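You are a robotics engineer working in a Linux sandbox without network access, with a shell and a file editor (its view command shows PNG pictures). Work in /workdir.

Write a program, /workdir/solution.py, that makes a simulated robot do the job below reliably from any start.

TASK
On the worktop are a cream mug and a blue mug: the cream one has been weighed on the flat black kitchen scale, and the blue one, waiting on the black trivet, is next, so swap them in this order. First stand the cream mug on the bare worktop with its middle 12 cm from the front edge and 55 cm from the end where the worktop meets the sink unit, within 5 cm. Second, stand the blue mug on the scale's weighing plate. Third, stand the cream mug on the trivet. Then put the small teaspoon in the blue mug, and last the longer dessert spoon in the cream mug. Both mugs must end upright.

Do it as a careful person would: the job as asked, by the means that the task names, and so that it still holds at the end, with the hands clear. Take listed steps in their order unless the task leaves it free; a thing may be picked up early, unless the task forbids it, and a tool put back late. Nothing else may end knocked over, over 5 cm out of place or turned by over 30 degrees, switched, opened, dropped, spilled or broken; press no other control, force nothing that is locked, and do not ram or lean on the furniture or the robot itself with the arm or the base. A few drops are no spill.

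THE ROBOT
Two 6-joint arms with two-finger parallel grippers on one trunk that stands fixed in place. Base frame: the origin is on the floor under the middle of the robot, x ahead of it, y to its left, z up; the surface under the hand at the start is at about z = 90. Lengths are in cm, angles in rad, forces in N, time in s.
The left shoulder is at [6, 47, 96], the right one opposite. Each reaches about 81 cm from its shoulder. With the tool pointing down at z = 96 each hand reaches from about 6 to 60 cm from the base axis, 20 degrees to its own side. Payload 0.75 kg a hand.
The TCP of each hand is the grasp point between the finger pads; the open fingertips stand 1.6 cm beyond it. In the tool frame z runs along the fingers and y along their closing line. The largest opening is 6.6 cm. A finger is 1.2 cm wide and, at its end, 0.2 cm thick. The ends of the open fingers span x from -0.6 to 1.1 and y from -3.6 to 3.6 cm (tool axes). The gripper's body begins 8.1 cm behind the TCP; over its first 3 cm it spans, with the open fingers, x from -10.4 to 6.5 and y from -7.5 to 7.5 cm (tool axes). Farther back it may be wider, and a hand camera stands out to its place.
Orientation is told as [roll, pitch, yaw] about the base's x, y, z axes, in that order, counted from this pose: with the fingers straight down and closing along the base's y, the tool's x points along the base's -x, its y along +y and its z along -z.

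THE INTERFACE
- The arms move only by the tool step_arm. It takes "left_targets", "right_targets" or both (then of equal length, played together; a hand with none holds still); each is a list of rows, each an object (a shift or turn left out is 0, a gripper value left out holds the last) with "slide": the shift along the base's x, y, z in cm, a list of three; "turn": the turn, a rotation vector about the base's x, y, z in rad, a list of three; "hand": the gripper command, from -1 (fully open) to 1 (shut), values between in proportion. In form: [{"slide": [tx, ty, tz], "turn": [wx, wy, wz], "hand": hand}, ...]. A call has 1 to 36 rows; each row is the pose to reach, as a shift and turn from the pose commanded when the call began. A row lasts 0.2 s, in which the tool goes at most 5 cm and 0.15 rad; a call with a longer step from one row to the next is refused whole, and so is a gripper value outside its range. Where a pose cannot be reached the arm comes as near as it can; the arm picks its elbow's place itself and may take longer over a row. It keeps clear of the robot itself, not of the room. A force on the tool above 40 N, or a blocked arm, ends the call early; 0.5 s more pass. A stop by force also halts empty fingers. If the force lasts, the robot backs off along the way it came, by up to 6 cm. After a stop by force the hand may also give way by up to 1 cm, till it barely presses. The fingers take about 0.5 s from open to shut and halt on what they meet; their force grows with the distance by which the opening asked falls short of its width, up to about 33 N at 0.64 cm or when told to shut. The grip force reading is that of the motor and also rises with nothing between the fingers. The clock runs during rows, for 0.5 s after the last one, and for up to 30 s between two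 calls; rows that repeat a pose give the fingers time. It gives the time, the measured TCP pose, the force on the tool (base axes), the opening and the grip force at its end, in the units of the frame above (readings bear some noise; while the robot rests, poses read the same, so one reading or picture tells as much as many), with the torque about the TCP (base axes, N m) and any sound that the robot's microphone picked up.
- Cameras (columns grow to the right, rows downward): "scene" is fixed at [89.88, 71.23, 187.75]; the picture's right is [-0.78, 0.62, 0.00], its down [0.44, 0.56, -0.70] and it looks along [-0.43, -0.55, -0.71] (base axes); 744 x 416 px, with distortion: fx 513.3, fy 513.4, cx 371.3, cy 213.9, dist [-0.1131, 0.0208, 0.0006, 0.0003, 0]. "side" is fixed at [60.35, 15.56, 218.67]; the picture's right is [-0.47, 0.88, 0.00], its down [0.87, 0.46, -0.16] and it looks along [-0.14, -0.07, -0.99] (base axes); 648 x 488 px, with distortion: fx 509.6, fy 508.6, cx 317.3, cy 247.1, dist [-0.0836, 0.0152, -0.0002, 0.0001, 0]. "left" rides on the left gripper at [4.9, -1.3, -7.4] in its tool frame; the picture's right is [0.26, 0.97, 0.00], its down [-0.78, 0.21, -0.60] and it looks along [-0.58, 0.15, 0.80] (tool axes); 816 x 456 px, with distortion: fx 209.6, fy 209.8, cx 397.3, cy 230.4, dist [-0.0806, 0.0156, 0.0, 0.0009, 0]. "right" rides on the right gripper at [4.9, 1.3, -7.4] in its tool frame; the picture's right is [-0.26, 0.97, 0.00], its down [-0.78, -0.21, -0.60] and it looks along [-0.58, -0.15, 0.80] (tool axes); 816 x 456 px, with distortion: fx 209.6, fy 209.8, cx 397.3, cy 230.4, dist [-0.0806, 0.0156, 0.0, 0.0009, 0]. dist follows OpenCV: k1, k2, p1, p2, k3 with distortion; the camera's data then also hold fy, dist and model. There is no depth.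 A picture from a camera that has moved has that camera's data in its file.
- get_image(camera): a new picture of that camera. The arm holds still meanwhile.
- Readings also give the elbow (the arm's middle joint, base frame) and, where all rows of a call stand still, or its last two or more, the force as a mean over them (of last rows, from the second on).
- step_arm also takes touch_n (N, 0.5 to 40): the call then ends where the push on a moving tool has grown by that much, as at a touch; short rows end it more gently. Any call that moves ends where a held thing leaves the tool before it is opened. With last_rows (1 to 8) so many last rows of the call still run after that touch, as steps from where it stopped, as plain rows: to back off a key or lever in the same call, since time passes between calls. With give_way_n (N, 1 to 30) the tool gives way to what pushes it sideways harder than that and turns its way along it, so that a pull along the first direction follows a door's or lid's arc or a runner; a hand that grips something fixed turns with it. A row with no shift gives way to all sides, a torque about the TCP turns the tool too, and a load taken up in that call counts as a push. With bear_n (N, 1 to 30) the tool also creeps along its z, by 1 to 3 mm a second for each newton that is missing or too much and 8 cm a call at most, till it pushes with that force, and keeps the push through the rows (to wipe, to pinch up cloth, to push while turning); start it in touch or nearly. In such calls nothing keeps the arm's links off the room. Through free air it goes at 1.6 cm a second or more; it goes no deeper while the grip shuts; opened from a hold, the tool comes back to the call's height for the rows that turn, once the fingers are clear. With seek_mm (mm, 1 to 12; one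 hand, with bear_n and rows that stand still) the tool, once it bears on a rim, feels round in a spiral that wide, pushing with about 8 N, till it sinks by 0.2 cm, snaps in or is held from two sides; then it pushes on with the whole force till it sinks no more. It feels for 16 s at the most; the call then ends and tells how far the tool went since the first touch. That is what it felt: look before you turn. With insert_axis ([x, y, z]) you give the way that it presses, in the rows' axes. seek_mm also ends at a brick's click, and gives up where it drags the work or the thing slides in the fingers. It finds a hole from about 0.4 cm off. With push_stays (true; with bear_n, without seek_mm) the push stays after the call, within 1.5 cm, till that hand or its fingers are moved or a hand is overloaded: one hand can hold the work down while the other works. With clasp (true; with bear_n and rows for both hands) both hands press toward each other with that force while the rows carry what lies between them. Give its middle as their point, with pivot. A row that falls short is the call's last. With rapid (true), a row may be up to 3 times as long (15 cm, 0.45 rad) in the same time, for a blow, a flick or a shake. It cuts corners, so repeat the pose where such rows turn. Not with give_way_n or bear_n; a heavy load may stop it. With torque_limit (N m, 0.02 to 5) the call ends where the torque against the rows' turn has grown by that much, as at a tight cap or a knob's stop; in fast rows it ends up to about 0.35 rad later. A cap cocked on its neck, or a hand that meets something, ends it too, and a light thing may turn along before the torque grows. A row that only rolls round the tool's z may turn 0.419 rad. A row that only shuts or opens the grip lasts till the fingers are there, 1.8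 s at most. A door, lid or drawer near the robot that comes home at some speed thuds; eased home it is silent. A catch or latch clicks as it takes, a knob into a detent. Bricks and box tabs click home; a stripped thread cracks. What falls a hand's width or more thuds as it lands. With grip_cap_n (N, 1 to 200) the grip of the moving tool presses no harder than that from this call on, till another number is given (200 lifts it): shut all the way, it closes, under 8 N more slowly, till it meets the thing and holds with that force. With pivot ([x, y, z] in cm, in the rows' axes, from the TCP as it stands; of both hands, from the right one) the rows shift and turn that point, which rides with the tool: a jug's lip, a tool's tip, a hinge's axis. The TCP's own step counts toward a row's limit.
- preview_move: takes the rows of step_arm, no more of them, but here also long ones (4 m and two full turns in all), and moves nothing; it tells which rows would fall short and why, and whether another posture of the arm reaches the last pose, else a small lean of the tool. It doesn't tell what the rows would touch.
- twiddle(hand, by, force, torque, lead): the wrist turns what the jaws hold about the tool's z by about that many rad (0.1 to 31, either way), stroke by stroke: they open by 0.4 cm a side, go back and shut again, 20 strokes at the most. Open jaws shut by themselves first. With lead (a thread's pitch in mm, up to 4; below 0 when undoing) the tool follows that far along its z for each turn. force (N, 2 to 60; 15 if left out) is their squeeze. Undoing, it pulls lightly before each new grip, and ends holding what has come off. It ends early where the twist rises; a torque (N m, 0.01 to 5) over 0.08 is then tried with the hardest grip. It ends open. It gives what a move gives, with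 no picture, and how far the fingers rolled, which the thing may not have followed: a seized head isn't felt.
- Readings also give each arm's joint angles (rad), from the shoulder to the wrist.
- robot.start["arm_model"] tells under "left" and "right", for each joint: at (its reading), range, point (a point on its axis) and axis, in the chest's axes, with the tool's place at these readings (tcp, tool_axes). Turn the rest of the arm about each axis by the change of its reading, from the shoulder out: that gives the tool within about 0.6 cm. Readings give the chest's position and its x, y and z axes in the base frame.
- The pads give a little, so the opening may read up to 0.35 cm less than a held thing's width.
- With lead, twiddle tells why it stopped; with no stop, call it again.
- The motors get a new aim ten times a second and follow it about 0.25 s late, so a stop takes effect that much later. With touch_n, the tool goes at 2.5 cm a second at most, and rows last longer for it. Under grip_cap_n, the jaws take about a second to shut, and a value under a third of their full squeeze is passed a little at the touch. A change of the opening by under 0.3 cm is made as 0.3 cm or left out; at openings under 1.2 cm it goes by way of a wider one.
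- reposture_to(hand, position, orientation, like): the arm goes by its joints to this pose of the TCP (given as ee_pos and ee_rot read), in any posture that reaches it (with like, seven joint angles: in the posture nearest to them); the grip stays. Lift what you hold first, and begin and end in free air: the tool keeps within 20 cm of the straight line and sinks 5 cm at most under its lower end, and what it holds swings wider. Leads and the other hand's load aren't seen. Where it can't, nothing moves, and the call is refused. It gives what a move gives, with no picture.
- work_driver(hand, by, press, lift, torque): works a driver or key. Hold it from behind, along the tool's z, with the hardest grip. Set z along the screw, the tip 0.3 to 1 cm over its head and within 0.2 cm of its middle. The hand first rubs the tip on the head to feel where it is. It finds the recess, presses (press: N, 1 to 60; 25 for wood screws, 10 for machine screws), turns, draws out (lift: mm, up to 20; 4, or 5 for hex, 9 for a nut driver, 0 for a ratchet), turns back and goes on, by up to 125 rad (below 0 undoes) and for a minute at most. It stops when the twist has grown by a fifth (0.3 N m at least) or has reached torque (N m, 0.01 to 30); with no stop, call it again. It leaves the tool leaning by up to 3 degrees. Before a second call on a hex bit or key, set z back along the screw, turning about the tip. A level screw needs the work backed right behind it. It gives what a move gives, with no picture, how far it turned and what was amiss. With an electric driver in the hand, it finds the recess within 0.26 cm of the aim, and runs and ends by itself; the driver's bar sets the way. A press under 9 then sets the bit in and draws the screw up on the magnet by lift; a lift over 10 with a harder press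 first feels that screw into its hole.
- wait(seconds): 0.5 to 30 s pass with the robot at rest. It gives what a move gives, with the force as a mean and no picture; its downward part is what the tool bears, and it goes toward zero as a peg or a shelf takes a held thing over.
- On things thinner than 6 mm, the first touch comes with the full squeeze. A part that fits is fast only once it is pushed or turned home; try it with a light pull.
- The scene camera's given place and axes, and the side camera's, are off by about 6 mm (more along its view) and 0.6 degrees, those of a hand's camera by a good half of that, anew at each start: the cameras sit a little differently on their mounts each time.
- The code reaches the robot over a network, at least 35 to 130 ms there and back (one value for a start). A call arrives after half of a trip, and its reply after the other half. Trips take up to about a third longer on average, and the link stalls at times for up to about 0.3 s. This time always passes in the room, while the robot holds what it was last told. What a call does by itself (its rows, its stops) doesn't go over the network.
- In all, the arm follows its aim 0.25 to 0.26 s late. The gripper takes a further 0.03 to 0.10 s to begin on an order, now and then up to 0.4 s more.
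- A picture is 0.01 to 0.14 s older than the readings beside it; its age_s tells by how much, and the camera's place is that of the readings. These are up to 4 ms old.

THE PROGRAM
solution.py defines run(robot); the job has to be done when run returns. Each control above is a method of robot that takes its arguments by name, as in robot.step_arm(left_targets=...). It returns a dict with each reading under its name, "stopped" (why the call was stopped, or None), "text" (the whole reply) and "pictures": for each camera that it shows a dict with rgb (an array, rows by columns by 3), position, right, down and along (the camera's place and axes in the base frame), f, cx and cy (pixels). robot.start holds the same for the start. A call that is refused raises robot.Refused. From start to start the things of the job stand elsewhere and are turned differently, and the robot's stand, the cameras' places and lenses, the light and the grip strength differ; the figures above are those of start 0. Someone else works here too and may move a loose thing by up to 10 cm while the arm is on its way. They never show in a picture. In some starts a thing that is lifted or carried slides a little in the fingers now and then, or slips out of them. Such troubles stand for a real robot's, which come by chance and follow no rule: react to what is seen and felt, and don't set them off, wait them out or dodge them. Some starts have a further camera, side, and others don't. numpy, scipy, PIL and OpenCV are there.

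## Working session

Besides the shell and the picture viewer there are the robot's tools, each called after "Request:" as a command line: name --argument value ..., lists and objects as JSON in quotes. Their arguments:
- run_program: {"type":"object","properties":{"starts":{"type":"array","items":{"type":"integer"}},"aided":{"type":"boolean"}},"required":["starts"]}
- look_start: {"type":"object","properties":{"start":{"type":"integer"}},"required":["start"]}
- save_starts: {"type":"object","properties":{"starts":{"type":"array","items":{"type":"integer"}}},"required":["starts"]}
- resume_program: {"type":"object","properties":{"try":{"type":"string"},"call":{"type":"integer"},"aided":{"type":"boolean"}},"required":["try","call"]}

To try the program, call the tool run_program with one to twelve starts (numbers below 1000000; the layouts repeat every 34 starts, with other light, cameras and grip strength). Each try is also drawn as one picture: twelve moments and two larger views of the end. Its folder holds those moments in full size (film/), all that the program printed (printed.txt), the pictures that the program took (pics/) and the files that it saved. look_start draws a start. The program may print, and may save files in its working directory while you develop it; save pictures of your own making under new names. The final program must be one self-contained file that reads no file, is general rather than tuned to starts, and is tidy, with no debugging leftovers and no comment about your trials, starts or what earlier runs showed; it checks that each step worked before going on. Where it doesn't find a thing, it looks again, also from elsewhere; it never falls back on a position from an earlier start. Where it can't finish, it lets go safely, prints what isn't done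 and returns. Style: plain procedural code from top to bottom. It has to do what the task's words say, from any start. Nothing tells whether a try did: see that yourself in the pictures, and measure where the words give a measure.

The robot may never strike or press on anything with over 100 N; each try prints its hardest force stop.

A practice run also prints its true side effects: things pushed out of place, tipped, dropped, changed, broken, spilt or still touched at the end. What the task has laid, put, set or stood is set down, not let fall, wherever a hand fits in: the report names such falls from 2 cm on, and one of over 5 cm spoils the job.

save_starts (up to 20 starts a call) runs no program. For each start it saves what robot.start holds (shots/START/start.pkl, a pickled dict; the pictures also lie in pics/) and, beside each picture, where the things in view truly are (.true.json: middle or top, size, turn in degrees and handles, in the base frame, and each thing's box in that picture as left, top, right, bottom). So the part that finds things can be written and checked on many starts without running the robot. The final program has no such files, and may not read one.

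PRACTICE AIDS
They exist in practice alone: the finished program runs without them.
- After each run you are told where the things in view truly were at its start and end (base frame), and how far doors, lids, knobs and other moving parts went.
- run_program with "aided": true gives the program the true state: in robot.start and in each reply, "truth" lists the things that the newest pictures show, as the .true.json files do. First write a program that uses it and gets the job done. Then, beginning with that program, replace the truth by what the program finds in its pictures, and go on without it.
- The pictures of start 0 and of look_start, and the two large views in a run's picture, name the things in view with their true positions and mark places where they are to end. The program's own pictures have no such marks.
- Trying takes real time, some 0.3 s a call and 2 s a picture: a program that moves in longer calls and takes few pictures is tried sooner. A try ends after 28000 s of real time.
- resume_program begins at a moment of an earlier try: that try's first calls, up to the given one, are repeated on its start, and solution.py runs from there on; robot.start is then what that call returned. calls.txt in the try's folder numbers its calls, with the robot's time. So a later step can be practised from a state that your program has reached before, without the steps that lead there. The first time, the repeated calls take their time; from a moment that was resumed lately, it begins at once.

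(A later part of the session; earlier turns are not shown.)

```bash
cd /workdir; cat src/d_see.py
```

```text
# ---------------------------------------------------------------- finding things in the pictures

def ball_points(balls):
    sphere = np.array([level(a) * np.cos(b) + UP * np.sin(b)
                       for a in np.arange(10) * np.pi / 5 for b in (-1.2, -0.6, 0, 0.6, 1.2)])
    balls = np.array(balls)
    return (balls[:, None, :3] + balls[:, None, 3:] * sphere).reshape(-1, 3)


def blank(view, mask, points):
    """Strike from a mask what the convex body with these points covers."""
    points = points[(points - view["position"]) @ view["axes"][2] > 0.2]
    if len(points) > 2:
        cv2.fillConvexPoly(mask, cv2.convexHull(project(view, points).astype(np.int32)), 0)


def prepared(world, view):
    """A view with a mask of what the robot leaves free, and with its brightness, yellowness and redness
    as measured against the worktop."""
    free = np.pad(np.ones(np.subtract(view["rgb"].shape[:2], 4), np.float32), 2)
    for hand, arm in world["arms"].items():
        position, rotation, _, points = true_chain(arm, arm["joints"], arm["grip"])
        for side in (1, -1):
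            finger = (np.linspace(*FINGER, 12).reshape(-1, 3) + [0, arm["opening"] / 2, 0]) * [1, side, 1]
            blank(view, free, finger @ rotation.T + position)
        if view.get("hand") != hand:
            blank(view, free, ball_points(balls_at(position, rotation)[:-2]))
            corners = [points[1] - 15 * UP, points[1], points[2], points[4], position - 12 * rotation[:, 2]]
            for a, b in zip(corners, corners[1:]):
                blank(view, free, ball_points([[*a, 6], [*b, 6]]))
    mix = np.array([[0.3, 0.5, 0.2], [0.5, 0.5, -1], [1, -1, 0]], np.float32)
    colour = np.log(blur(view["rgb"].astype(np.float32), 0.6) + 12) @ mix.T
    pixels = project(view, grid_of((34, 74, -40, 40), 1.0, TOP))
    worktop = sample(colour, pixels)[sample(free, pixels) > 0.5]
    if len(worktop) > 20:
        colour -= np.median(worktop[worktop[:, 0] >= np.percentile(worktop[:, 0], 30)], axis=0)
    return dict(view, free=free, colour=colour)


def steps_across(view, free, lines):
    """Mean change of colour from the right to the left of short lines in space, and whether each is in sight."""
    pixels = project(view, lines)
    along = np.gradient(pixels, axis=-2)
    gap = 0.7 + 0.13 * view["focal"][0] / length(lines - view["position"])[..., None]
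    normal = gap * along[..., ::-1] * [1, -1] / (length(along)[..., None] + 1e-6)
    steps = sample(view["colour"], pixels + normal) - sample(view["colour"], pixels - normal)
    return steps.mean(-2), sample(free, pixels).min(-1)


def sharpness(steps):
    """How plainly colour steps stand out from the grain, from 0 to 1."""
    strength = (steps ** 2) @ np.array([1 / 0.2, 1 / 0.06, 1 / 0.06], np.float32) ** 2
    return strength / (1 + strength)


def first_edge(views, lines):
    """The middle of the first of these parallel lines that shows as an edge along most of its length, or None."""
    steps, seen = zip(*(steps_across(view, view["free"], lines) for view in views))
    sharp = sharpness(1.5 * np.array(steps)) * seen
    pieces = maximum_filter1d(sharp, 5, axis=1).sum(0) / np.maximum(np.sum(seen, 0), 1)
    plain = np.minimum(pieces, 0.7).sum(1) / (np.max(seen, 0).sum(1) + 1)
    if plain.max() < 0.33:
        return None
    first = np.argmax(plain > 0.8 * plain.max())
    near = slice(max(first - 3, 0), first + 12)
    return np.average(lines[near].mean((1, 2)), 0, sharp[:, near].sum((0, 2)) ** 3)


def locate_worktop(world, views):
    """Find the front edge of the worktop, and its end at the sink unit."""
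    edge = first_edge(views, grid_of((AREA[0], 42, -48, 36), 0.2, TOP)[::-1].reshape(140, -1, 30, 3))
    if edge is None:
        return False
    lines = grid_of((0, 40, 26, AREA[3]), 0.2, TOP).swapaxes(0, 1).reshape(250, -1, 25, 3)
    end = first_edge(views, lines + [edge[0] + 1, 0, 0])
    if end is not None:
        world["edge"], world["end"] = edge[0], end[1]
    return end is not None


def free_of_mugs(world, view, names):
    """The mask of a view without what these mugs hide."""
    free = view["free"].copy()
    for mug in (world["things"][name] for name in names if name in world["things"]):
        ring = (MUG_RADIUS + 0.4) * level(np.arange(16) * np.pi / 8)
        blank(view, free, mug["at"] + np.r_[ring, ring + (MUG_HEIGHT + 0.4) * UP])
        blank(view, free, ball_points(mug_balls(mug)[1] + np.outer([-2, 2.5], [0, 0, 1, 0])))
    return free


def search_box(world):
    return np.round([world["edge"] - 1, world["edge"] - 1, world["end"], world["end"]]) + [0, 49, -100, -2]


def placed(points, poses):
    """Points turned by the yaw and moved to the x and y of each pose."""
    turned = np.einsum("nij,...j->n...i", turn(poses[:, 2:] * UP), points)
    return turned + at_height(poses, 0).reshape(-1, *[1] * (points.ndim - 1), 3)


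def pose_of(thing):
    """Its x, y and yaw, as a list of one pose."""
    return at_height([thing["at"]], thing["yaw"])


def stand_outline(name):
    """The upper edge of the scale or the trivet as short lines, counterclockwise."""
    angles = np.linspace(0, 2 * np.pi, 80, endpoint=False)
    if name == "trivet":
        return (TRIVET_RADIUS * level(angles)).reshape(16, 5, 3)
    (x0, y0), (x1, y1) = SCALE_BODY
    corners = at_height([[x0, y0], [x1, y0], [x1, y1], [x0, y1], [x0, y0]], 0)
    return np.concatenate([np.linspace(a, b, 24)[2:-2] for a, b in zip(corners, corners[1:])]).reshape(16, 5, 3)


def locate_stand(world, name, views):
    """Find the scale or the trivet as a dark shape on the worktop, then fit its outline."""
    things, other = world["things"], STANDS[1 - STANDS.index(name)]
    outline = stand_outline(name) + (TOP + STAND_HEIGHT - 0.2) * UP
    outward = unit(np.cross(np.gradient(outline, axis=1), UP))
    masks = [free_of_mugs(world, view, MUGS) for view in views]

    def darkness(poses):
        total = 0
        for view, free in zip(views, masks):
            inner, outer = (project(view, placed((outline + gap * outward)[:, 2], poses)) for gap in (-1.5, 2.5))
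            darker = sample(view["colour"], outer)[..., 0] - sample(view["colour"], inner)[..., 0]
            total = total + ((np.tanh(darker / 0.5) - 0.4) * sample(free, inner) * sample(free, outer)).sum(1)
        return total

    def edges(poses):
        rim, sums = placed(outline, poses), []
        for view, free in zip(views, masks):
            steps, seen = steps_across(view, free, rim)
            seen = seen * (gap_to_stand(world, other, rim[:, :, 2]) > 2)
            sums.append([(sharpness(0.7 * steps) * seen).sum(1), seen.sum(1)])
        sharp, seen = np.sum(sums, axis=0)
        return sharp / (seen + 3)

    def fit(poses):
        return edges(poses) + 0.1 / (1 + length(poses[:, :2] - before[:2]) ** 2)

    before = pose_of(things[name])[0]
    poses = grid_of((-12, 12, -12, 12), 1.2, 0).reshape(-1, 3) + before
    poses = poses[gap_to_stand(world, other, poses) > 5]
    best, score = climb(fit, [before, *poses[np.argsort(-darkness(poses))[:10]]], [0.6, 0.6, 0.06], 6, 60)
    DBG.append((name, best, score))
    if score > 0.42:
        things[name] = {"at": at_height(best, TOP + STAND_HEIGHT), "yaw": best[2]}
    return score > 0.42


def feet_at(world, places):
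    """Where the feet of mugs at these level places would be: on a stand or on the worktop."""
    places = at_height(places, TOP)
    gaps = [gap_to_stand(world, name, places) if name in world["things"] else -np.ones(len(places)) for name in STANDS]
    return places + np.outer(np.min(gaps, axis=0) < 0, STAND_HEIGHT * UP)


def mug_tint(view, name):
    """How much each pixel has the colour of a mug, from 0 to 1."""
    bright, yellow, red = np.moveaxis(view["colour"], -1, 0)
    cream = np.minimum(np.maximum((yellow - np.clip(red, -0.03, 0) - 0.04) / 0.13, (bright - 0.2) / 0.3),
                       (bright + 0.9) / 0.4)
    return np.clip(cream if name == "cream mug" else (-yellow - 0.1) / 0.3, 0, 1)


def round_mugs(view, feet, around, radius, height):
    """Points round upright mugs. around is -1 to 1 over the wall that faces the camera, and 1 to 3 behind."""
    toward = (view["position"] - feet).reshape(-1, *[1] * np.ndim(around), 3)
    half = np.arccos(np.minimum(MUG_RADIUS / length(toward[..., :2]), 0.99))
    angle = np.arctan2(toward[..., 1], toward[..., 0]) + np.where(around <= 1, around * half,
                                                                   half + (around - 1) * (np.pi - half))
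    return view["position"] - toward + radius[..., None] * level(angle) + height[..., None] * UP


def mug_colouring(view, tint, free, feet):
    """Mean tint on the walls of mugs at these feet and just round them, and how much of the wall shows."""
    around, height = np.meshgrid(np.linspace(-0.7, 0.7, 4), [1.2, 3.5, 6, 8.3])
    wall = project(view, round_mugs(view, feet, around.ravel(), np.array(MUG_RADIUS), height.ravel()))
    around, height = np.array([[-1, -1, -1, -0.4, 0.4, 1, 1, 1, 1.6, 2, 2.4], [8, 4, 0, 0, 0, 0, 4, 8, 9.5, 9.5, 9.5]])
    halo = project(view, round_mugs(view, feet, around, np.array(MUG_RADIUS + 1.2), height))
    toward = view["position"] - feet - MUG_HEIGHT * UP
    seen = sample(free, wall) * (length(toward[:, :2]) / length(toward))[:, None]
    return (sample(tint, wall) * seen).mean(1), (sample(tint, halo) * sample(free, halo)).mean(1), seen.mean(1)


def mug_edges(view, free, feet):
    """Summed sharpness of the outlines of mugs at these feet, and how much of the outlines shows."""
    rise, sweep, ones = np.linspace(0.6, 9.3, 15), np.linspace(-0.93, 0.93, 15), np.ones(15)
    around, radius, height = np.array([
        [-ones, MUG_RADIUS * ones, rise], [ones, MUG_RADIUS * ones, rise], [sweep, (MUG_RADIUS - 0.1) * ones, 0.2 * ones],
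        [sweep + 2, MUG_RADIUS * ones, MUG_HEIGHT * ones],
        [sweep, (MUG_RADIUS - 0.3) * ones, MUG_HEIGHT * ones]]).swapaxes(0, 1).reshape(3, 15, 5)
    steps, seen = steps_across(view, free, round_mugs(view, feet, around, radius, height))
    return (sharpness(0.6 * steps) * seen).sum(1), seen.sum(1)


def handle_heading(world, views, tints, masks, foot, before):
    """The heading at which a mug's handle shows. Where it is hidden, the nearest to that known before, or None."""
    yaws = np.arange(72) * np.pi / 36
    loop = np.array([[4.9, 0, 8.0], [5.7, 0, 7.7], [6.4, 0, 6.9], [6.9, 0, 5.4], [6.5, 0, 3.8], [5.5, 0, 2.4]])
    points = placed(loop, np.c_[np.tile(foot[:2], (72, 1)), yaws]) + foot[2] * UP
    score, ring = 0, (MUG_RADIUS + 0.2) * level(yaws)
    for view, tint, free in zip(views, tints, masks):
        beside, rays = free.copy(), points - view["position"]
        blank(view, beside, foot + np.r_[ring - MUG_HEIGHT * UP, ring + MUG_HEIGHT * UP])
        across = unit(np.cross(rays, np.gradient(points, axis=1)))
        pixels = project(view, points + np.multiply.outer([0, 1.3, -1.3], across))
        seen = (sample(beside, pixels)[0] * sample(free, pixels).min(0)
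                * (on_worktop(view["position"], rays)[..., 0] > world["edge"] + 1))
        on, left, right = sample(tint * beside, pixels)
        score = score + np.maximum(((on - 0.15 - 0.8 * np.maximum(left, right)) * seen).sum(1), -0.4)
    score = (score + np.roll(score, 1) + np.roll(score, -1)) / 3
    if not before:
        return wrap(yaws[np.argmax(score)]) if score.max() > 0.8 else None
    trust = 1.6 if length((foot - before["at"])[:2]) < 3 else 0.6
    return wrap(yaws[np.argmax(score + trust * np.cos(yaws - before["yaw"]))])


def locate_mug(world, name, views):
    """Find an upright mug by its colour, then fit its outline."""
    things, other = world["things"], MUGS[1 - MUGS.index(name)]
    tints, masks = [mug_tint(view, name) for view in views], [view["free"] for view in views]

    def colouring(feet, tints=tints):
        wall, halo, seen = np.array([mug_colouring(*seen, feet) for seen in zip(views, tints, masks)]).swapaxes(0, 1)
        return (wall - halo * seen).sum(0) / (seen.sum(0) + 0.15)

    def fit(places):
        feet = feet_at(world, places)
        sharp, seen = np.sum([mug_edges(view, free, feet) for view, free in zip(views, masks)], axis=0)
        return sharp / (seen + 2) + 0.4 * colouring(feet)

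    feet = feet_at(world, grid_of(search_box(world), 1.0, TOP).reshape(-1, 3))
    feet = feet[np.argsort(-colouring(feet))[:40]]
    if other in things:
        in_front = [length(things[other]["at"] - view["position"]) < length(feet[0] - view["position"]) for view in views]
        masks = [free_of_mugs(world, view, [other] if hides else []) for view, hides in zip(views, in_front)]
    before = things.get(name)
    place, score = climb(fit, np.r_[feet, [before["at"] if before else feet[0]]][:, :2], [0.4, 0.4], 6, 80)
    foot = feet_at(world, [place])[0]
    own, foreign = (colouring(foot[None], [mug_tint(view, mug) for view in views])[0] for mug in (name, other))
    DBG.append((name, foot, score, own, foreign))
    if score < 0.66 or own < max(foreign, 0) + (0.03 if name == "cream mug" else 0.32):
        return False
    yaw = handle_heading(world, views, tints, masks, foot, before)
    if yaw is not None:
        things[name] = {"at": foot, "yaw": yaw}
    return yaw is not None


def spoon_shape(along, aside, beyond=0.0):
    """Points of a spoon of unit length whose handle runs from the tip of the bowl along x.

    aside is 0 on its spine and 1 or -1 on its outline; beyond lies farther out by that much.
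    """
    half = np.interp(along, [0, 0.015, 0.04, 0.1, 0.18, 0.25, 0.3, 0.36, 0.75],
                     [0, 0.034, 0.055, 0.09, 0.103, 0.09, 0.06, 0.014, 0.028])
    height = np.interp(along, [0, 0.3, 0.45, 0.7, 1], [0.07, 0.06, 0.095, 0.07, 0.015])
    return np.stack([along, aside * (half + beyond), height], -1)


def laid(shape, ends):
    """The points of a shape for spoons that lie between these ends: x and y of the tip, x and y of the other end."""
    along = at_height(ends[:, 2:] - ends[:, :2], 0)
    axes = np.stack([along, np.cross(UP, along), np.outer(length(along), UP)], 1)
    return np.einsum("nij,...i->n...j", axes, shape) + at_height(ends, TOP).reshape(-1, *[1] * (shape.ndim - 1), 3)


def oddness(world, view, free):
    """Maps, 1 cm over the worktop, of how much it differs from its surroundings (0 to 1), and where it is bare."""
    grid = grid_of(search_box(world), CELL / 2, TOP + 1)
    pixels = project(view, grid)
    colour = cv2.resize(sample(view["colour"], pixels), None, fx=0.5, fy=0.5, interpolation=cv2.INTER_AREA)[..., :2]
    dark = cv2.dilate(cv2.erode((colour[..., 0] < -0.7).astype(np.uint8), np.ones((23, 23))), np.ones((29, 29)))
    rays = grid[::2, ::2] - view["position"]
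    bare = (sample(free, pixels[::2, ::2]) * (dark == 0) * (length(rays) < 52)
            * (on_worktop(view["position"], rays)[..., 0] > world["edge"] + 0.5)).astype(np.float32)
    colour, weight = blur(colour, 0.7), bare
    for reach in np.array([4, 2.5, 2]) / CELL:
        ground = blur(colour * weight[..., None], reach) / (blur(weight, reach)[..., None] + 1e-4)
        strength = length((colour - ground) / np.float32([0.28, 0.04])) ** 2
        weight = bare / (1 + strength) ** 3
    return np.pad(np.dstack([bare * strength / (1 + strength), bare])[1:-1, 1:-1], [(1, 1), (1, 1), (0, 0)])


def best_spoon(world, view, free):
    """The ends of the plainest spoon in a hand's view, and whether it is plain enough and wholly in sight."""
    chart, corner = oddness(world, view, free), search_box(world)[::2]
    along = np.r_[np.linspace(0.04, 0.29, 6), np.linspace(0.38, 0.97, 12)]
    tips = np.array([[x, y, z] for x, z in ((0.04, 0.07), (0.97, 0.02)) for y in (-0.014, 0, 0.014)])
    on = np.r_[spoon_shape(along, 0.5), spoon_shape(along, -0.5), tips]
    off = np.r_[spoon_shape(along, 1, 0.025), spoon_shape(along, -1, 0.025), tips * [1.15, 1, 1] - [0.075, 0, 0]]
    along = np.r_[np.linspace(0, 0.32, 24), np.linspace(0.37, 0.99, 36)].reshape(10, 6)
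    outline = np.r_[spoon_shape(along, 1), spoon_shape(along, -1)]
    past_end = grid_of((1.03, 1.19, -0.06, 0.06), 0.04, 0.04).reshape(-1, 3)

    def charted(shape, ends):
        cells = (on_worktop(view["position"] - UP, laid(shape, ends) - view["position"]) - corner) / CELL - 0.5
        return np.moveaxis(sample(chart, cells[..., ::-1]), -1, 0)

    def contrast(ends):
        (odd_on, bare_on), (odd_off, bare_off) = charted(on, ends), charted(off, ends)
        return (odd_on * bare_off - odd_off * bare_on).mean(1)

    def fit(ends):
        steps, seen = steps_across(view, free, laid(outline, ends))
        score = contrast(ends) + (sharpness(0.7 * steps) * seen).mean(1) - 0.6 * charted(past_end, ends)[0].mean(1)
        return score * (length(ends[:, 2:] - ends[:, :2]) / 16) ** 0.25

    blobs = blur(chart[..., 0], 0.8 / CELL)[::4, ::4]
    peaks = np.column_stack(np.unravel_index(np.argsort(-blobs, axis=None)[:50], blobs.shape))
    bowls = (4 * peaks + 0.5) * CELL + corner
    ways = np.concatenate([size * level(np.arange(0, 6.28, 0.06))[:, :2] for size in SPOONS.values()])
    ends = (np.tile(bowls, 2)[:, None] + np.c_[-0.17 * ways, 0.83 * ways]).reshape(-1, 4)
    best, score = climb(fit, ends[np.argsort(-contrast(ends))[:30]], [0.6] * 4, 8)
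    in_sight = sample(view["free"], project(view, laid(np.array([past_end, past_end - [1.1, 0, 0]]), best[None])))
    DBG.append(("spoon", best, score, in_sight.mean(-1).min(), length(best[2:] - best[:2])))
    return best, score > 0.72 and in_sight.mean(-1).min() > 0.4


def locate_spoon(world, name, views):
    """Find a spoon that lies on the worktop near a hand's camera. Its length tells it from the other."""
    things, along = world["things"], np.linspace(-0.05, 1.1, 20)
    for view in (view for view in views if "hand" in view):
        free = free_of_mugs(world, view, MUGS)
        for stand in STANDS:
            rim = placed(stand_outline(stand).reshape(-1, 3) * 1.04, pose_of(things[stand]))[0]
            blank(view, free, np.r_[rim + TOP * UP, rim + (TOP + STAND_HEIGHT) * UP])
        for _ in SPOONS:
            ends, plain = best_spoon(world, view, free)
            way = ends[2:] - ends[:2]
            if plain and abs(length(way) - SPOONS[name]) < 2:
                tip = ends[:2] + way * 0.3 * (1 - SPOONS[name] / length(way))
                things[name] = {"at": at_height(tip, TOP), "yaw": np.arctan2(way[1], way[0])}
                return True
            blank(view, free, laid(np.r_[spoon_shape(along, 1, 0.05), spoon_shape(along, -1, 0.05)], ends[None])[0])
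    return False


def spoon_shows_in(world, name, view):
    """Whether a thin handle shows inside a mug, and goes on over the far half of its rim."""
    mouth = world["things"][name]["at"] + MUG_HEIGHT * UP
    away = mouth - view["position"]
    heights = np.r_[np.linspace(-5, -0.6, 12), np.linspace(0.7, 3.8, 12)].reshape(6, 4, 1)

    def ridge(leans):
        leans = np.tanh(leans) * [1.35, 0.25, 0.3] + [np.arctan2(away[1], away[0]), 0.4, 0]
        outward = level(leans[:, 0])
        slope = (UP + leans[:, 1:2] * outward + leans[:, 2:] * np.cross(UP, outward))[:, None, None]
        points = mouth + (MUG_RADIUS - 0.6) * outward[:, None, None] + heights * slope
        rays = points - view["position"]
        across = unit(np.cross(rays, slope))
        left, on, right = (sample(view["colour"], project(view, points + gap * across)).mean(2)
                           for gap in (-0.6, 0, 0.6))
        sharp = np.minimum(sharpness(1.5 * (on - left)), sharpness(1.5 * (on - right)))
        radius = length(rays * away[2] / rays[..., 2:] - away)
        seen = np.where(heights[..., 0] > 0, radius > MUG_RADIUS + 0.2, radius < MUG_RADIUS - 0.5)
        sharp *= (seen * sample(view["free"], project(view, points))).min(-1) * (((on - left) * (on - right)).sum(-1) > 0)
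        return sharp[:, :3].max(1) * sharp[:, 3:].mean(1)

    DBG.append((name, 0, climb(ridge, np.outer(np.linspace(-2, 2, 80), [1, 0, 0]), [0.07, 0.7, 0.7], 4, 300)[1]))
    return climb(ridge, np.outer(np.linspace(-2, 2, 80), [1, 0, 0]), [0.07, 0.7, 0.7], 4, 300)[1] > 0.5


def locate(world, name, views):
    """Look for a thing in these views and note where it is. Tells whether it was found."""
    if name == "worktop":
        return locate_worktop(world, views)
    return (locate_mug if name in MUGS else locate_stand if name in STANDS else locate_spoon)(world, name, views)
```

```bash
cd /workdir; cat src/e_job.py; cat dev/dbg.py dev/mk.sh dev/lg.sh dev/sum.sh
```

```text
# ---------------------------------------------------------------- keeping clear

def balls_at(position, rotation):
    return np.c_[GRIPPER[:, :3] @ rotation.T + position, GRIPPER[:, 3]]


def mug_balls(mug):
    body = mug["at"] + UP * MUG_HEIGHT / 2
    return np.array([[*body, MUG_RADIUS], [*(body + (MUG_HANDLE - 2) * level(mug["yaw"])), 2.0]])


def gap_to_mugs(world, balls, but=None):
    """The least distance from balls to the standing mugs and their handles."""
    gaps = []
    for name in set(MUGS) - {but}:
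        for *middle, radius in mug_balls(world["things"][name]):
            beside = length(balls[:, :2] - middle[:2]) - radius
            above = balls[:, 2] - middle[2] - MUG_HEIGHT / 2
            gaps.append(np.where(above > 0, np.hypot(np.maximum(beside, 0), above), beside) - balls[:, 3])
    return np.min(gaps)


def gap_to_stand(world, name, points):
    """Level distance from points to the scale or the trivet; negative over it."""
    stand = world["things"][name]
    local = ((points - stand["at"]) @ turn(UP * stand["yaw"]))[..., :2]
    if name == "trivet":
        return length(local) - TRIVET_RADIUS
    beyond = np.maximum(SCALE_BODY[0] - local, local - SCALE_BODY[1])
    return length(np.maximum(beyond, 0)) + np.minimum(beyond.max(-1), 0)


def free_worktop(world, name):
    """Places on a grid over the worktop, and how much bare room a mug would have round it at each."""
    things = world["things"]
    places = grid_of((world["edge"], world["edge"] + 42, world["end"] - 88, world["end"]), 0.5, TOP).reshape(-1, 3)
    gaps = [places[:, 0] - world["edge"], world["end"] - places[:, 1],
            gap_to_stand(world, "scale", places), gap_to_stand(world, "trivet", places)]
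    gaps += [length((places - things[other]["at"])[:, :2]) - MUG_HANDLE - 2 for other in set(MUGS) - {name}]
    for spoon, size in SPOONS.items():
        for share in np.linspace(0.1, 1, 10) if spoon in things else ():
            part = things[spoon]["at"] + share * size * level(things[spoon]["yaw"])
            gaps.append(length((places - part)[:, :2]) - size * (0.1 if share < 0.35 else 0.035))
    return places, np.min(gaps, axis=0) - MUG_RADIUS


def raised(arm, position, rotation, z):
    """The point at height z over a position, drawn back toward the shoulder as far as the reach demands."""
    for back in range(0, 40, 2):
        point = at_height(position - back * level(heading_to(arm, position)), max(z, position[2]))
        if posture(arm, point, rotation)[1] < 0.6:
            break
    return point


def travel(world, hand, position, rotation):
    """Move an empty hand to a pose, over the top of everything unless the way is short."""
    arm = world["arms"][hand]
    here, facing_now = pose(arm)
    if length((position - here)[:2]) > 5 or length(turn_of(rotation @ facing_now.T)) > 0.4:
        if here[2] < SAFE_HEIGHT - 1:
            move(world, hand, raised(arm, here, facing_now, SAFE_HEIGHT), facing_now)
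        if position[2] < SAFE_HEIGHT - 1:
            move(world, hand, raised(arm, position, rotation, SAFE_HEIGHT), rotation)
    move(world, hand, position, rotation, within=0.5)


def rest(world, hand):
    """Take a hand out of the way, to its own side."""
    arm = world["arms"][hand]
    position = at_height(arm["shoulder"] + [25, 0, 0], SAFE_HEIGHT + 2)
    if length(pose(arm)[0] - position) > 4:
        travel(world, hand, position, facing(arm, position, 0.0))


def other_hand(hand):
    return HANDS[1 - HANDS.index(hand)]


def nearer_first(world, point):
    return sorted(HANDS, key=lambda hand: reach_to(world["arms"][hand], point))


def aim_camera(world, hand, point, distance, tilt):
    """Stand a hand at the safe height, this far short of a point and facing it."""
    arm = world["arms"][hand]
    reach = np.clip(reach_to(arm, point) - distance, 18, 42 + 18 * np.sin(tilt))
    position = at_height(arm["shoulder"] + reach * level(heading_to(arm, point)), SAFE_HEIGHT)
    travel(world, hand, position, facing(arm, position, tilt))


def search(world, name, views):
    """Look for a thing in these views, else near where it was last, else all over the worktop."""
    lookouts = list(at_height([(x, y) for x in (34, 44, 54) for y in (-34, 34, -17, 17, 0)], TOP))
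    if name in world["things"]:
        last = world["things"][name]
        last = last["at"] + SPOONS.get(name, 0) / 2 * level(last["yaw"])
        lookouts = sorted([last, *lookouts], key=lambda lookout: length(lookout - last))
    while not (views and locate(world, name, views)):
        if not lookouts:
            return False
        hand = nearer_first(world, lookouts[0])[0]
        rest(world, other_hand(hand))
        aim_camera(world, hand, lookouts.pop(0), 8 if name in SPOONS else 15, 0.25)
        views = [look(world, hand)] if name in SPOONS else look_round(world, hand)
    return True


def find(world, names, views):
    for name in names:
        if not search(world, name, views):
            raise Trouble(f"the {name} cannot be found")


def survey(world, views):
    """Find the worktop and the things on it, in the first views and from nearer by."""
    find(world, ["worktop"], views)
    for hand, y in zip(HANDS, (16, -26)):
        aim_camera(world, hand, at_height([world["edge"] + 10, y], TOP), 8, 0.2)
        views = [*views, look(world, hand)]
    find(world, MUGS, views)
    for stand, mug in zip(STANDS, MUGS):
        world["things"][stand] = dict(world["things"][mug], yaw=0.0)
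    find(world, [*STANDS, *MUGS], views)
    find(world, SPOONS, views[::-1])


# ---------------------------------------------------------------- moving a mug

def rim_pinch(arm, foot, tilt, side):
    """Pose of a tool that leans by tilt and pinches the rim at one side of a mug standing on foot."""
    depth = np.interp(tilt, [0.5, 0.8], [3.0, 2.1])
    near, far = -0.7 / np.cos(tilt), depth * np.sin(tilt) + 0.5 * np.cos(tilt)
    offset = (np.sqrt((MUG_RADIUS - MUG_WALL) ** 2 - (far - near) ** 2 / 4) + MUG_RADIUS) / 2
    heading = heading_to(arm, foot) + side * np.arcsin(offset / reach_to(arm, foot))
    along = level(heading) * np.sin(tilt) - UP * np.cos(tilt)
    position = (foot + UP * MUG_HEIGHT + side * offset * level(heading + np.pi / 2)
                - (far + near) / 2 * level(heading) + (depth - FINGERTIP) * along)
    return position, facing(arm, position, tilt)


def can_pinch(world, hand, name, foot, tilt, side):
    position, rotation = rim_pinch(world["arms"][hand], foot, tilt, side)
    return (can_reach(world["arms"][hand], position + 3 * UP, rotation)
            and gap_to_mugs(world, balls_at(position, rotation), name) > 0.5)


def can_take(world, hand, name, tilt, side):
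    """Whether a mug can be pinched so where it stands, clear of its handle."""
    mug = world["things"][name]
    apart = wrap(heading_to(world["arms"][hand], mug["at"]) + side * np.pi / 2 - mug["yaw"])
    return abs(apart) > 1.1 and can_pinch(world, hand, name, mug["at"], tilt, side)


def off_parking(world, name, feet):
    """How far the middle of a mug at these feet is from its place on the worktop."""
    middle = feet + MUG_MIDDLE * level(world["things"][name]["yaw"])
    return length(middle[..., :2] - [world["edge"] + PARKING[0], world["end"] - PARKING[1]])


def place_for(world, name, stand):
    """Where the foot of a mug is to go: the middle of a stand, or bare worktop as near the goal as there is room."""
    if stand:
        return world["things"][stand]["at"]
    places, room = free_worktop(world, name)
    distance = off_parking(world, name, places)
    best = np.argmax(np.minimum(room, 1.8) - 0.5 * distance - 10 * np.maximum(distance - 3.3, 0))
    if room[best] < 0.3:
        raise Trouble("the place on the worktop is not free")
    return places[best]


def plan_carry(world, name, stand):
    """Hand, tilt and side of the most upright pinch that reaches a mug and its place, and the shift from that place.

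    A far place on a stand is taken a little toward the arm. If no arm reaches both, the shift leads to
    a bare spot from which the other arm can go on.
    """
    mug, goal = world["things"][name], place_for(world, name, stand)
    pinches = [(hand, tilt, side) for tilt in np.radians(np.arange(16, 56, 3)) for hand in nearer_first(world, goal)
               for side in (1, -1) if can_take(world, hand, name, tilt, side)]
    for hand, tilt, side in pinches:
        for slack in (0, np.interp(tilt, [0.55, 0.85], [0, 3.4]) if stand else 0):
            shift = -slack * level(heading_to(world["arms"][hand], goal))
            if can_pinch(world, hand, name, goal + shift, tilt, side):
                return hand, tilt, side, shift
    places, room = free_worktop(world, name)
    places = places[room > 3]
    farthest = np.max([length(places[:, :2] - arm["shoulder"][:2]) for arm in world["arms"].values()], axis=0)
    for place in places[np.argsort(farthest + 0.3 * length(places - mug["at"]))[:200:20]]:
        for hand, tilt, side in pinches:
            if length(place - mug["at"]) > 5 and can_pinch(world, hand, name, place, tilt, side):
                return hand, tilt, side, place - goal
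    raise Trouble(f"the {name} is out of reach")


def hover(arm, position):
    """A point from which the hand's camera sees the whole of the mug that it would pinch at position."""
    return position + 6 * UP - 4 * level(heading_to(arm, position))


def pinch_rim(world, hand, name, tilt, side):
    """Take hold of a mug, unless it turns out not to stand where it did. Tells whether it is held."""
    arm, planned = world["arms"][hand], world["things"][name]
    position, rotation = rim_pinch(arm, planned["at"], tilt, side)
    set_opening(world, hand, FULL_OPENING)
    travel(world, hand, hover(arm, position), rotation)
    for height in (3, 0):
        mug = locate(world, name, [look(world, hand)]) and world["things"][name]
        if not mug or length(mug["at"] - planned["at"]) > 1.5 or abs(wrap(mug["yaw"] - planned["yaw"])) > 0.5:
            return False
        position, rotation = rim_pinch(arm, mug["at"], tilt, side)
        if height:
            move(world, hand, position + height * UP, rotation, 2, within=0.3)
    set_opening(world, hand, 3.2)
    move(world, hand, position, rotation, 1.5, free=False)
    if pose(arm)[0][2] < position[2] + 1.2:
        if length(pose(arm)[0] - position) > 0.35:
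            move(world, hand, position, rotation, 1.5)
        if grasp(world, hand):
            return True
    else:
        mug["yaw"] = wrap(heading_to(arm, position) + side * np.pi / 2)      # a finger may have met the handle
    let_go(world, hand)
    return False


def let_go(world, hand):
    """Open the fingers on a rim gently and lift them out of the mug."""
    arm = world["arms"][hand]
    position, rotation = pose(arm)
    ease(world, hand)
    set_opening(world, hand, 1.3, 1.8, 2.4, 3.2)
    arm["load"] = 0.0
    move(world, hand, position + 3.5 * UP, rotation, 1.5)
    set_opening(world, hand, FULL_OPENING)
    move(world, hand, hover(arm, position), rotation)


def put_back(world, hand):
    """Set down what a hand still holds where it was taken, and open the hand."""
    arm = world["arms"][hand]
    if holds(arm):
        position, rotation = arm["taken at"]
        travel(world, hand, position + 3 * UP, rotation)
        move(world, hand, position, rotation, 1.0, free=False)
        let_go(world, hand)
    set_opening(world, hand, FULL_OPENING)


def way_for_mug(world, name, start, goal):
    """Places for a carried mug's foot to pass: low, and round the other mug; over it only if there is no other way."""
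    start, goal = at_height(start, CARRYING_HEIGHT), at_height(goal, CARRYING_HEIGHT)
    across = np.cross(UP, goal - start) / max(length(goal - start), 1)
    balls = mug_balls(dict(world["things"][name], at=np.zeros(3)))
    needed = min(2.0, *(gap_to_mugs(world, balls + [*end, 0], name) - 0.5 for end in (start, goal)))
    for detour in (0, 3, -3, 6, -6, 10, -10, 14, -14):
        middle = (start + goal) / 2 + detour * across
        feet = np.r_[np.linspace(start, middle, 8), np.linspace(middle, goal, 8)]
        if middle[0] > world["edge"] + 5 and min(gap_to_mugs(world, balls + [*foot, 0], name) for foot in feet) > needed:
            return [start, middle, goal] if detour else [start, goal]
    return [start + MUG_HEIGHT * UP, goal + MUG_HEIGHT * UP, goal]


def carry_mug(world, hand, name, stand, tilt, side, shift):
    """Carry the held mug to its place and set it down there. It ends early if the mug slips out."""
    arm, mug = world["arms"][hand], world["things"][name]
    arm["load"], here = 1.0, mug["at"]
    extra = pose(arm)[0][2] - rim_pinch(arm, here, tilt, side)[0][2]

    def bring(foot, speed, **options):
        position, rotation = rim_pinch(arm, foot + extra * UP, tilt, side)
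        position = raised(arm, position, rotation, position[2])
        return not move(world, hand, position, rotation, speed, **options) and holds(arm)

    goal = place_for(world, name, stand) + shift
    for _ in range(3):
        if not all(bring(foot, 2.0) for foot in way_for_mug(world, name, here, goal)):
            break
        here, yaw = goal, mug["yaw"] + heading_to(arm, goal) - heading_to(arm, mug["at"])
        world["things"][name] = {"at": at_height(here, CARRYING_HEIGHT), "yaw": yaw}
        if stand and locate(world, stand, look_round(world, hand)):
            goal = place_for(world, name, stand) + shift
            if not can_pinch(world, hand, name, goal, tilt, side):
                goal = mug["at"]
        if length(goal - here) < 1:
            bring(here - 0.6 * UP, 1.0, free=False)
            break
    world["things"][name] = dict(world["things"][name], at=here)
    let_go(world, hand)


def stands_right(world, name, stand, tolerance):
    foot = world["things"][name]["at"]
    if stand:
        return length(foot - world["things"][stand]["at"]) < tolerance
    return foot[2] < TOP + 0.5 and off_parking(world, name, foot) < tolerance


def stand_mug(world, name, stand, tolerance=4.2):
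    """See to it that a mug stands on the scale or the trivet, or with no stand at its place on the worktop."""
    hands = []
    for _ in range(8):
        find(world, [*STANDS, *MUGS], look_round(world, *hands))
        if stands_right(world, name, stand, tolerance):
            return
        hand, tilt, side, shift = plan_carry(world, name, stand)
        rest(world, other_hand(hand))
        if pinch_rim(world, hand, name, tilt, side):
            carry_mug(world, hand, name, stand, tilt, side, shift)
        hands = [hand]
    raise Trouble(f"the {name} does not get to its place")


# ---------------------------------------------------------------- moving a spoon

def handle_pinches(spoon):
    """Poses that pinch a lying spoon's handle with the bowl on the camera's side, the most upright first."""
    along, across = level(spoon["yaw"]), level(spoon["yaw"] + np.pi / 2)
    leans = [(a, b, twist) for a in (0, 0.2, -0.2, 0.4, -0.4) for b in (0, 0.18, -0.18, 0.35, -0.35)
             for twist in (0, 0.16, -0.16)]
    for a, b, twist in sorted(leans, key=lambda lean: np.abs(lean) @ [1, 2, 1]):
        z = unit(a * along + b * across - UP)
        y = unit(np.cross(z, -level(spoon["yaw"] + twist)))
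        tips = spoon["at"] + SPOON_GRIP * along + UP * (0.4 * abs(a) + abs(b))
        yield tips - FINGERTIP * z, np.column_stack([np.cross(y, z), y, z])


def spoon_in_tool(spoon, position, rotation):
    """Where the tip of the bowl is in the tool once the fingers have shut on the handle at this pose."""
    return (spoon["at"] + 0.7 * UP - position) @ rotation * [1, 0, 1]


def dip_poses(world, hand, mug, tip):
    """Rotation of a tool from which the held spoon hangs down, and its positions over and in a mug; or None."""
    arm, floor = world["arms"][hand], world["things"][mug]["at"] + MUG_FLOOR * UP
    upright = np.pi / 2 - np.arctan2(tip[2] - 0.9, tip[0])
    for tilt in upright + np.array([-0.15, 0, -0.3, 0.15, 0.3]):
        rotation = facing(arm, floor, tilt)
        inside = floor - rotation @ tip
        over = inside + (MUG_HEIGHT - MUG_FLOOR + 3.5) * UP
        if tilt < 1.9 and can_reach(arm, over, rotation) and gap_to_mugs(world, balls_at(inside, rotation), mug) > 0.5:
            return rotation, over, inside
    return None


def plan_spoon(world, name, mug):
    """A hand and a pinch that can both take a spoon and put it in the mug."""
    spoon = world["things"][name]
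    for hand in nearer_first(world, spoon["at"]):
        for position, rotation in handle_pinches(spoon):
            if (gap_to_mugs(world, balls_at(position, rotation)) > 1.0
                    and all(can_reach(world["arms"][hand], position + z * UP, rotation) for z in (0, 4))
                    and dip_poses(world, hand, mug, spoon_in_tool(spoon, position, rotation))):
                return hand, position, rotation
    raise Trouble(f"the {name} is out of reach")


def pinch_handle(world, name, mug):
    """Take hold of a spoon, unless it turns out not to lie where it did. Gives the hand, or None."""
    planned = world["things"][name]
    hand, position, rotation = plan_spoon(world, name, mug)
    arm = world["arms"][hand]
    rest(world, other_hand(hand))
    set_opening(world, hand, FULL_OPENING)
    travel(world, hand, position + rotation @ [5, 0, -11], rotation)
    if not locate(world, name, [look(world, hand)]):
        return None
    spoon = world["things"][name]
    shift = spoon["at"] - planned["at"] + SPOON_GRIP * (level(spoon["yaw"]) - level(planned["yaw"]))
    if length(shift) > 1.5 or abs(wrap(spoon["yaw"] - planned["yaw"])) > 0.2:
        return None
    set_opening(world, hand, 3.2)
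    move(world, hand, position + shift + 1.5 * UP, rotation, 1.5, within=0.3)
    move(world, hand, position + shift - 0.25 * UP, rotation, 1.0, free=False)
    ease(world, hand)
    if grasp(world, hand):
        arm["spoon"] = spoon_in_tool(spoon, *pose(arm))
        return hand
    set_opening(world, hand, 3.2)
    move(world, hand, position + 4 * UP, rotation, 1.5)
    return None


def dip_spoon(world, hand, name, mug):
    """Carry the held spoon to the mug and stand it in there, or else lay it back. It ends early if it slips out."""
    arm, watcher, things = world["arms"][hand], other_hand(hand), world["things"]
    position, rotation = pose(arm)

    def bring(*poses):
        return all(not move(world, hand, *goal, 2.5) and holds(arm) for goal in poses)

    going = bring((position + 3 * UP, rotation), (raised(arm, position, rotation, TOP + 15), rotation))
    for _ in range(4):
        poses, planned = dip_poses(world, hand, mug, arm["spoon"]), things[mug]["at"]
        if not going or not poses:
            break
        hanging, over, inside = poses
        near = over - 8 * level(heading_to(arm, over))
        aim_camera(world, watcher, planned, 24, 0.85)
        going = bring((near, facing(arm, near, 1.2)), (over, hanging))
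        if going and locate(world, mug, look_round(world, watcher)) and length(things[mug]["at"] - planned) < 1.5:
            shift = things[mug]["at"] - planned
            move(world, hand, over + shift, hanging, 1.5, within=0.3)
            move(world, hand, inside + shift, hanging, 1.5, free=False)
            release_spoon(world, hand)
            return True
        rest(world, hand)
        find(world, [*STANDS, *MUGS], look_round(world, watcher))
    put_back(world, hand)
    return False


def release_spoon(world, hand):
    """Open the fingers slowly and draw them back."""
    position, rotation = pose(world["arms"][hand])
    set_opening(world, hand, 1.3, 2, 3, 4, 5, FULL_OPENING)
    move(world, hand, position - 10 * rotation[:, 2] + 3 * UP, rotation, 1.5)


def spoon_is_in(world, hand, mug):
    """Look into a mug, with one hand after the other if need be."""
    for looker in (hand, other_hand(hand)):
        rest(world, other_hand(looker))
        for distance in (14, 6):
            aim_camera(world, looker, world["things"][mug]["at"], distance, 0.6)
            view = look(world, looker)
            if locate(world, mug, [view]) and spoon_shows_in(world, mug, view):
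                return True
    return False


def put_spoon(world, name, mug):
    """See to it that a spoon stands in a mug."""
    dipped = False
    for _ in range(8):
        if not search(world, name, []):
            if not dipped:
                raise Trouble(f"the {name} cannot be found")
            print(f"The {name} was let go in the {mug} and lies nowhere else, but does not show there.")
            break
        hand = pinch_handle(world, name, mug)
        dipped = hand and dip_spoon(world, hand, name, mug)
        if hand and spoon_is_in(world, hand, mug):
            break
    else:
        raise Trouble(f"the {name} does not get into the {mug}")
    del world["things"][name]


def check_mugs(world):
    """Put back a mug that has been moved off its stand since."""
    for hand in HANDS:
        rest(world, hand)
    stand_mug(world, "blue mug", "scale", 5.0)
    stand_mug(world, "cream mug", "trivet", 5.0)


def run(robot):
    world, views = set_up(robot)
    steps = [("finding the things", survey, views),
             ("standing the cream mug on the worktop", stand_mug, "cream mug", None),
             ("standing the blue mug on the scale", stand_mug, "blue mug", "scale"),
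             ("standing the cream mug on the trivet", stand_mug, "cream mug", "trivet"),
             ("putting the teaspoon in the blue mug", put_spoon, "teaspoon", "blue mug"),
             ("putting the dessert spoon in the cream mug", put_spoon, "dessert spoon", "cream mug"),
             ("checking that the mugs still stand right", check_mugs)]
    try:
        while steps:
            _, action, *arguments = steps[0]
            action(world, *arguments)
            steps.pop(0)
    except (Trouble, robot.Refused) as trouble:
        print(f"Not done, as {trouble}:", "; ".join(words for words, *_ in steps))
        for hand in HANDS:
            put_back(world, hand)
    for hand in HANDS:
        rest(world, hand)
import pickle, time
np.set_printoptions(linewidth=200,suppress=True,precision=2)
LOGF=open('log.txt','w'); CALLS=[]; LAST={}; LOOKS=[]; DBG=[]
def say(*a): print(*a,file=LOGF); LOGF.flush()
def brief(T):
    out=[]
    for t in T or []:
        if t['name'] in('mug','teaspoon','spoon','kitchen scale pan') or (t['name']=='trivet' and 'top' in t):
            out.append((t['name'],tuple(t.get('centre',t.get('top'))),t['yaw'],t.get('tilt')))
    return out
class Rec:
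    def __init__(s,r): s.r=r; s.start=r.start; s.Refused=r.Refused; CALLS.append(('start',{},{a:b for a,b in r.start.items()})); LAST['truth']=r.start.get('truth')
    def __getattr__(s,n):
        def f(**k):
            r=getattr(s.r,n)(**k); CALLS.append((n,k,{a:b for a,b in r.items() if a not in('pictures',)}))
            if r.get('truth') is not None:
                LAST['truth']=r['truth']; seen=LAST.setdefault('seen',[])
                for b in brief(r['truth']):
                    if not any(b[0]==o[0] and length(np.array(b[1])-o[1])<0.25 and abs(b[2]-o[2])<3 and b[3]==o[3] for o in seen):
                        seen.append(b); say('      T',len(CALLS)-1,*b)
            if 'clock' in r: LAST['r']=r
            if r.get('stopped'): say('   STOP',len(CALLS)-1,r['stopped'])
            if 'out of reach' in r.get('text',''): say('   REACH',len(CALLS)-1,[l for l in r['text'].split('\n') if 'out of reach' in l])
            extra=[a for a in r if 'sound' in a or 'heard' in a]
            if extra: say('   SOUND',[r[a] for a in extra])
            return r
        return f
def dump(): pickle.dump({'calls':CALLS,'looks':LOOKS,'world':LAST.get('world')},open('calls.pkl','wb'))
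def tr(name): return [t for t in LAST['truth'] or [] if t['name']==name]
_move=move
def move(world,hand,position,rotation,*a,**k):
    n=len(CALLS); s=_move(world,hand,position,rotation,*a,**k); arm=world['arms'][hand]; p,R=pose(arm)
    say(f'  move {hand[0]} #{len(CALLS)-1} x{len(CALLS)-n} t={LAST["r"]["clock"]}',np.array(position).round(1),'err',p-position,np.degrees(turn_of(R@rotation.T)).round(1),'lag',((arm['command']-arm['joints'])*1000).round(),'w',arm['opening'],'F',LAST['r'][hand+'_ft_force'])
    return s
_so=set_opening
def set_opening(world,hand,*o):
    _so(world,hand,*o)
    if o==(0,): say('  shut',world['arms'][hand]['opening'],LAST['r'][hand+'_grasp_force'],'F',LAST['r'][hand+'_ft_force'])
_hv=hand_view
_ease=ease
def ease(world,hand):
    p=pose(world['arms'][hand])[0]; _ease(world,hand); say('  ease',pose(world['arms'][hand])[0]-p,'F',LAST['r'][hand+'_ft_force'])
def hand_view(world,hand,picture):
    arm=world['arms'][hand]; p0,R0=pose(arm); c=_hv(world,hand,picture); p,R=pose(arm)
    say(f'  view {hand[0]} #{len(CALLS)-1}',c['matched'],'dp',p-p0,'dr',np.degrees(turn_of(R@R0.T)).round(1),'grip',arm['grip'])
    return c
def stack():
    import sys; f=sys._getframe(2); out=[]
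    while f and f.f_code.co_name!='run': out.append(f.f_code.co_name); f=f.f_back
    return [o for o in out if not o.startswith('<') and o!='g']
def keep(world,name,c,where):
    import copy
    LOOKS.append({'name':name,'call':len(CALLS)-1,'cam':{k:v for k,v in c.items() if k in('axes','position','focal','centre','dist','hand','matched')},'png':cv2.imencode('.png',c['rgb'])[1].tobytes(),'truth':LAST['truth'],'where':where,
      'arms':copy.deepcopy(world['arms']),'things':copy.deepcopy(world.get('things'))})
_look=look
def look(world,name):
    c=_look(world,name); keep(world,name,c,stack()); return c
_set_up=set_up
def set_up(robot):
    world,views=_set_up(robot); LAST['world']={'map':world['map']}
    for n,v in zip([*world['fixed'],*HANDS],views): keep(world,n,v,['start'])
    return world,views
def traced(name):
    f=globals().get(name)
    if f is None: return
    def g(world,*a,**k):
        if name in('stand_mug','put_spoon'): say('==',name,*a)
        r=f(world,*a,**k); say(' ->',name,*[x for x in a if isinstance(x,str)],str(r if name!='plan_spoon' else (r[0],r[1],r[2][:,2])).replace('np.float64','').replace('array',''),f'cpu {time.process_time():.0f}'); return r
    globals()[name]=g
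def truth_of(world,name,at):
    T=LAST['truth']
    if not T: return None
    out=[]
    for t in T:
        a=np.radians(t.get('yaw',0))
        if name in MUGS and t['name']=='mug': out.append((at_height(np.array(t['centre'])-1.85*level(a),t['foot_top_z'][0]),a))
        if (name,t['name']) in(('teaspoon','teaspoon'),('dessert spoon','spoon')): a=wrap(a+np.pi); out.append((at_height(np.array(t['centre'])-SPOONS[name]/2*level(a),t['foot_top_z'][0]),a))
        if (name,t['name']) in(('scale','kitchen scale pan'),('trivet','trivet')) and 'top' in t: out.append((np.array(t['top']),a+np.pi/2))
    return min(out,key=lambda o:length(o[0]-at)) if out else None
_locate=locate
def locate(world,name,views):
    DBG.clear(); old=world['things'].get(name); t0=time.process_time(); ok=_locate(world,name,views); new=world['things'].get(name)
    if name=='worktop':
        w=tr('clear worktop end'); say(' loc',name,ok,world.get('edge'),world.get('end'),w and (w[0]['top'][0]-33,w[0]['top'][1]+36)); return ok
    s=f' loc #{len(CALLS)-1} {name} {"ok" if ok else "MISS"} '+''.join((v.get('hand') or 'f')[0] for v in views)
    if DBG: s+=f' {np.array(DBG[-1][2:],float)}'
    if ok:
        s+=f' at {new["at"].round(1)} {np.degrees(new["yaw"]):.0f}'
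        if old and length(old['at']-new['at'])>1.2: s+=f' MOVED {length(old["at"]-new["at"]):.1f}'
        t=truth_of(world,name,new['at'])
        if t:
            e=new['at']-t[0]; ey=np.degrees(wrap(new['yaw']-t[1]))*(name!='trivet'); s+=f' err {e.round(1)} {ey:.0f}'+(' BAD' if length(e)>1.3 or abs(ey)>(25 if name in MUGS else 6) else '')
    elif DBG: s+=f' best {DBG[-1][1]}'
    say(s,f'{time.process_time()-t0:.1f}s'); return ok
_ssi=spoon_shows_in
def spoon_shows_in(world,name,view):
    r=_ssi(world,name,view); say(' shows',name,r,np.array(DBG[-1][2:])*100); return r
for _n in('dip_spoon','stand_mug','put_spoon','plan_carry','plan_spoon','pinch_rim','pinch_handle','way_for_mug','spoon_is_in'): traced(_n)
_run=run
def run(robot):
    try: _run(Rec(robot))
    finally: dump()
cd /workdir
case $1 in
 truth) cat src/[abce]_*.py dev/truthfind.py dev/dbg.py > solution.py;;
 dbg) cat src/[a-y]_*.py dev/dbg.py > solution.py;;
 final) cat src/[a-y]_*.py > solution.py;;
esac
grep -v "  move\|  view\| ok .*err.*[0-9] [0-9.]*s$" runs/$1/log.txt | cut -c1-140
cd /workdir
for d in runs/$1_*; do echo "## $d"; grep "STOP\|REACH\|MISS\|BAD\|MOVED [3-9]\|MOVED [0-9][0-9]\|pinch.* None\|pinch.* False\|dip_spoon.*False\|shows.*False\|SOUND" $d/log.txt | cut -c1-${2:-130} | head -${3:-10}; done
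```

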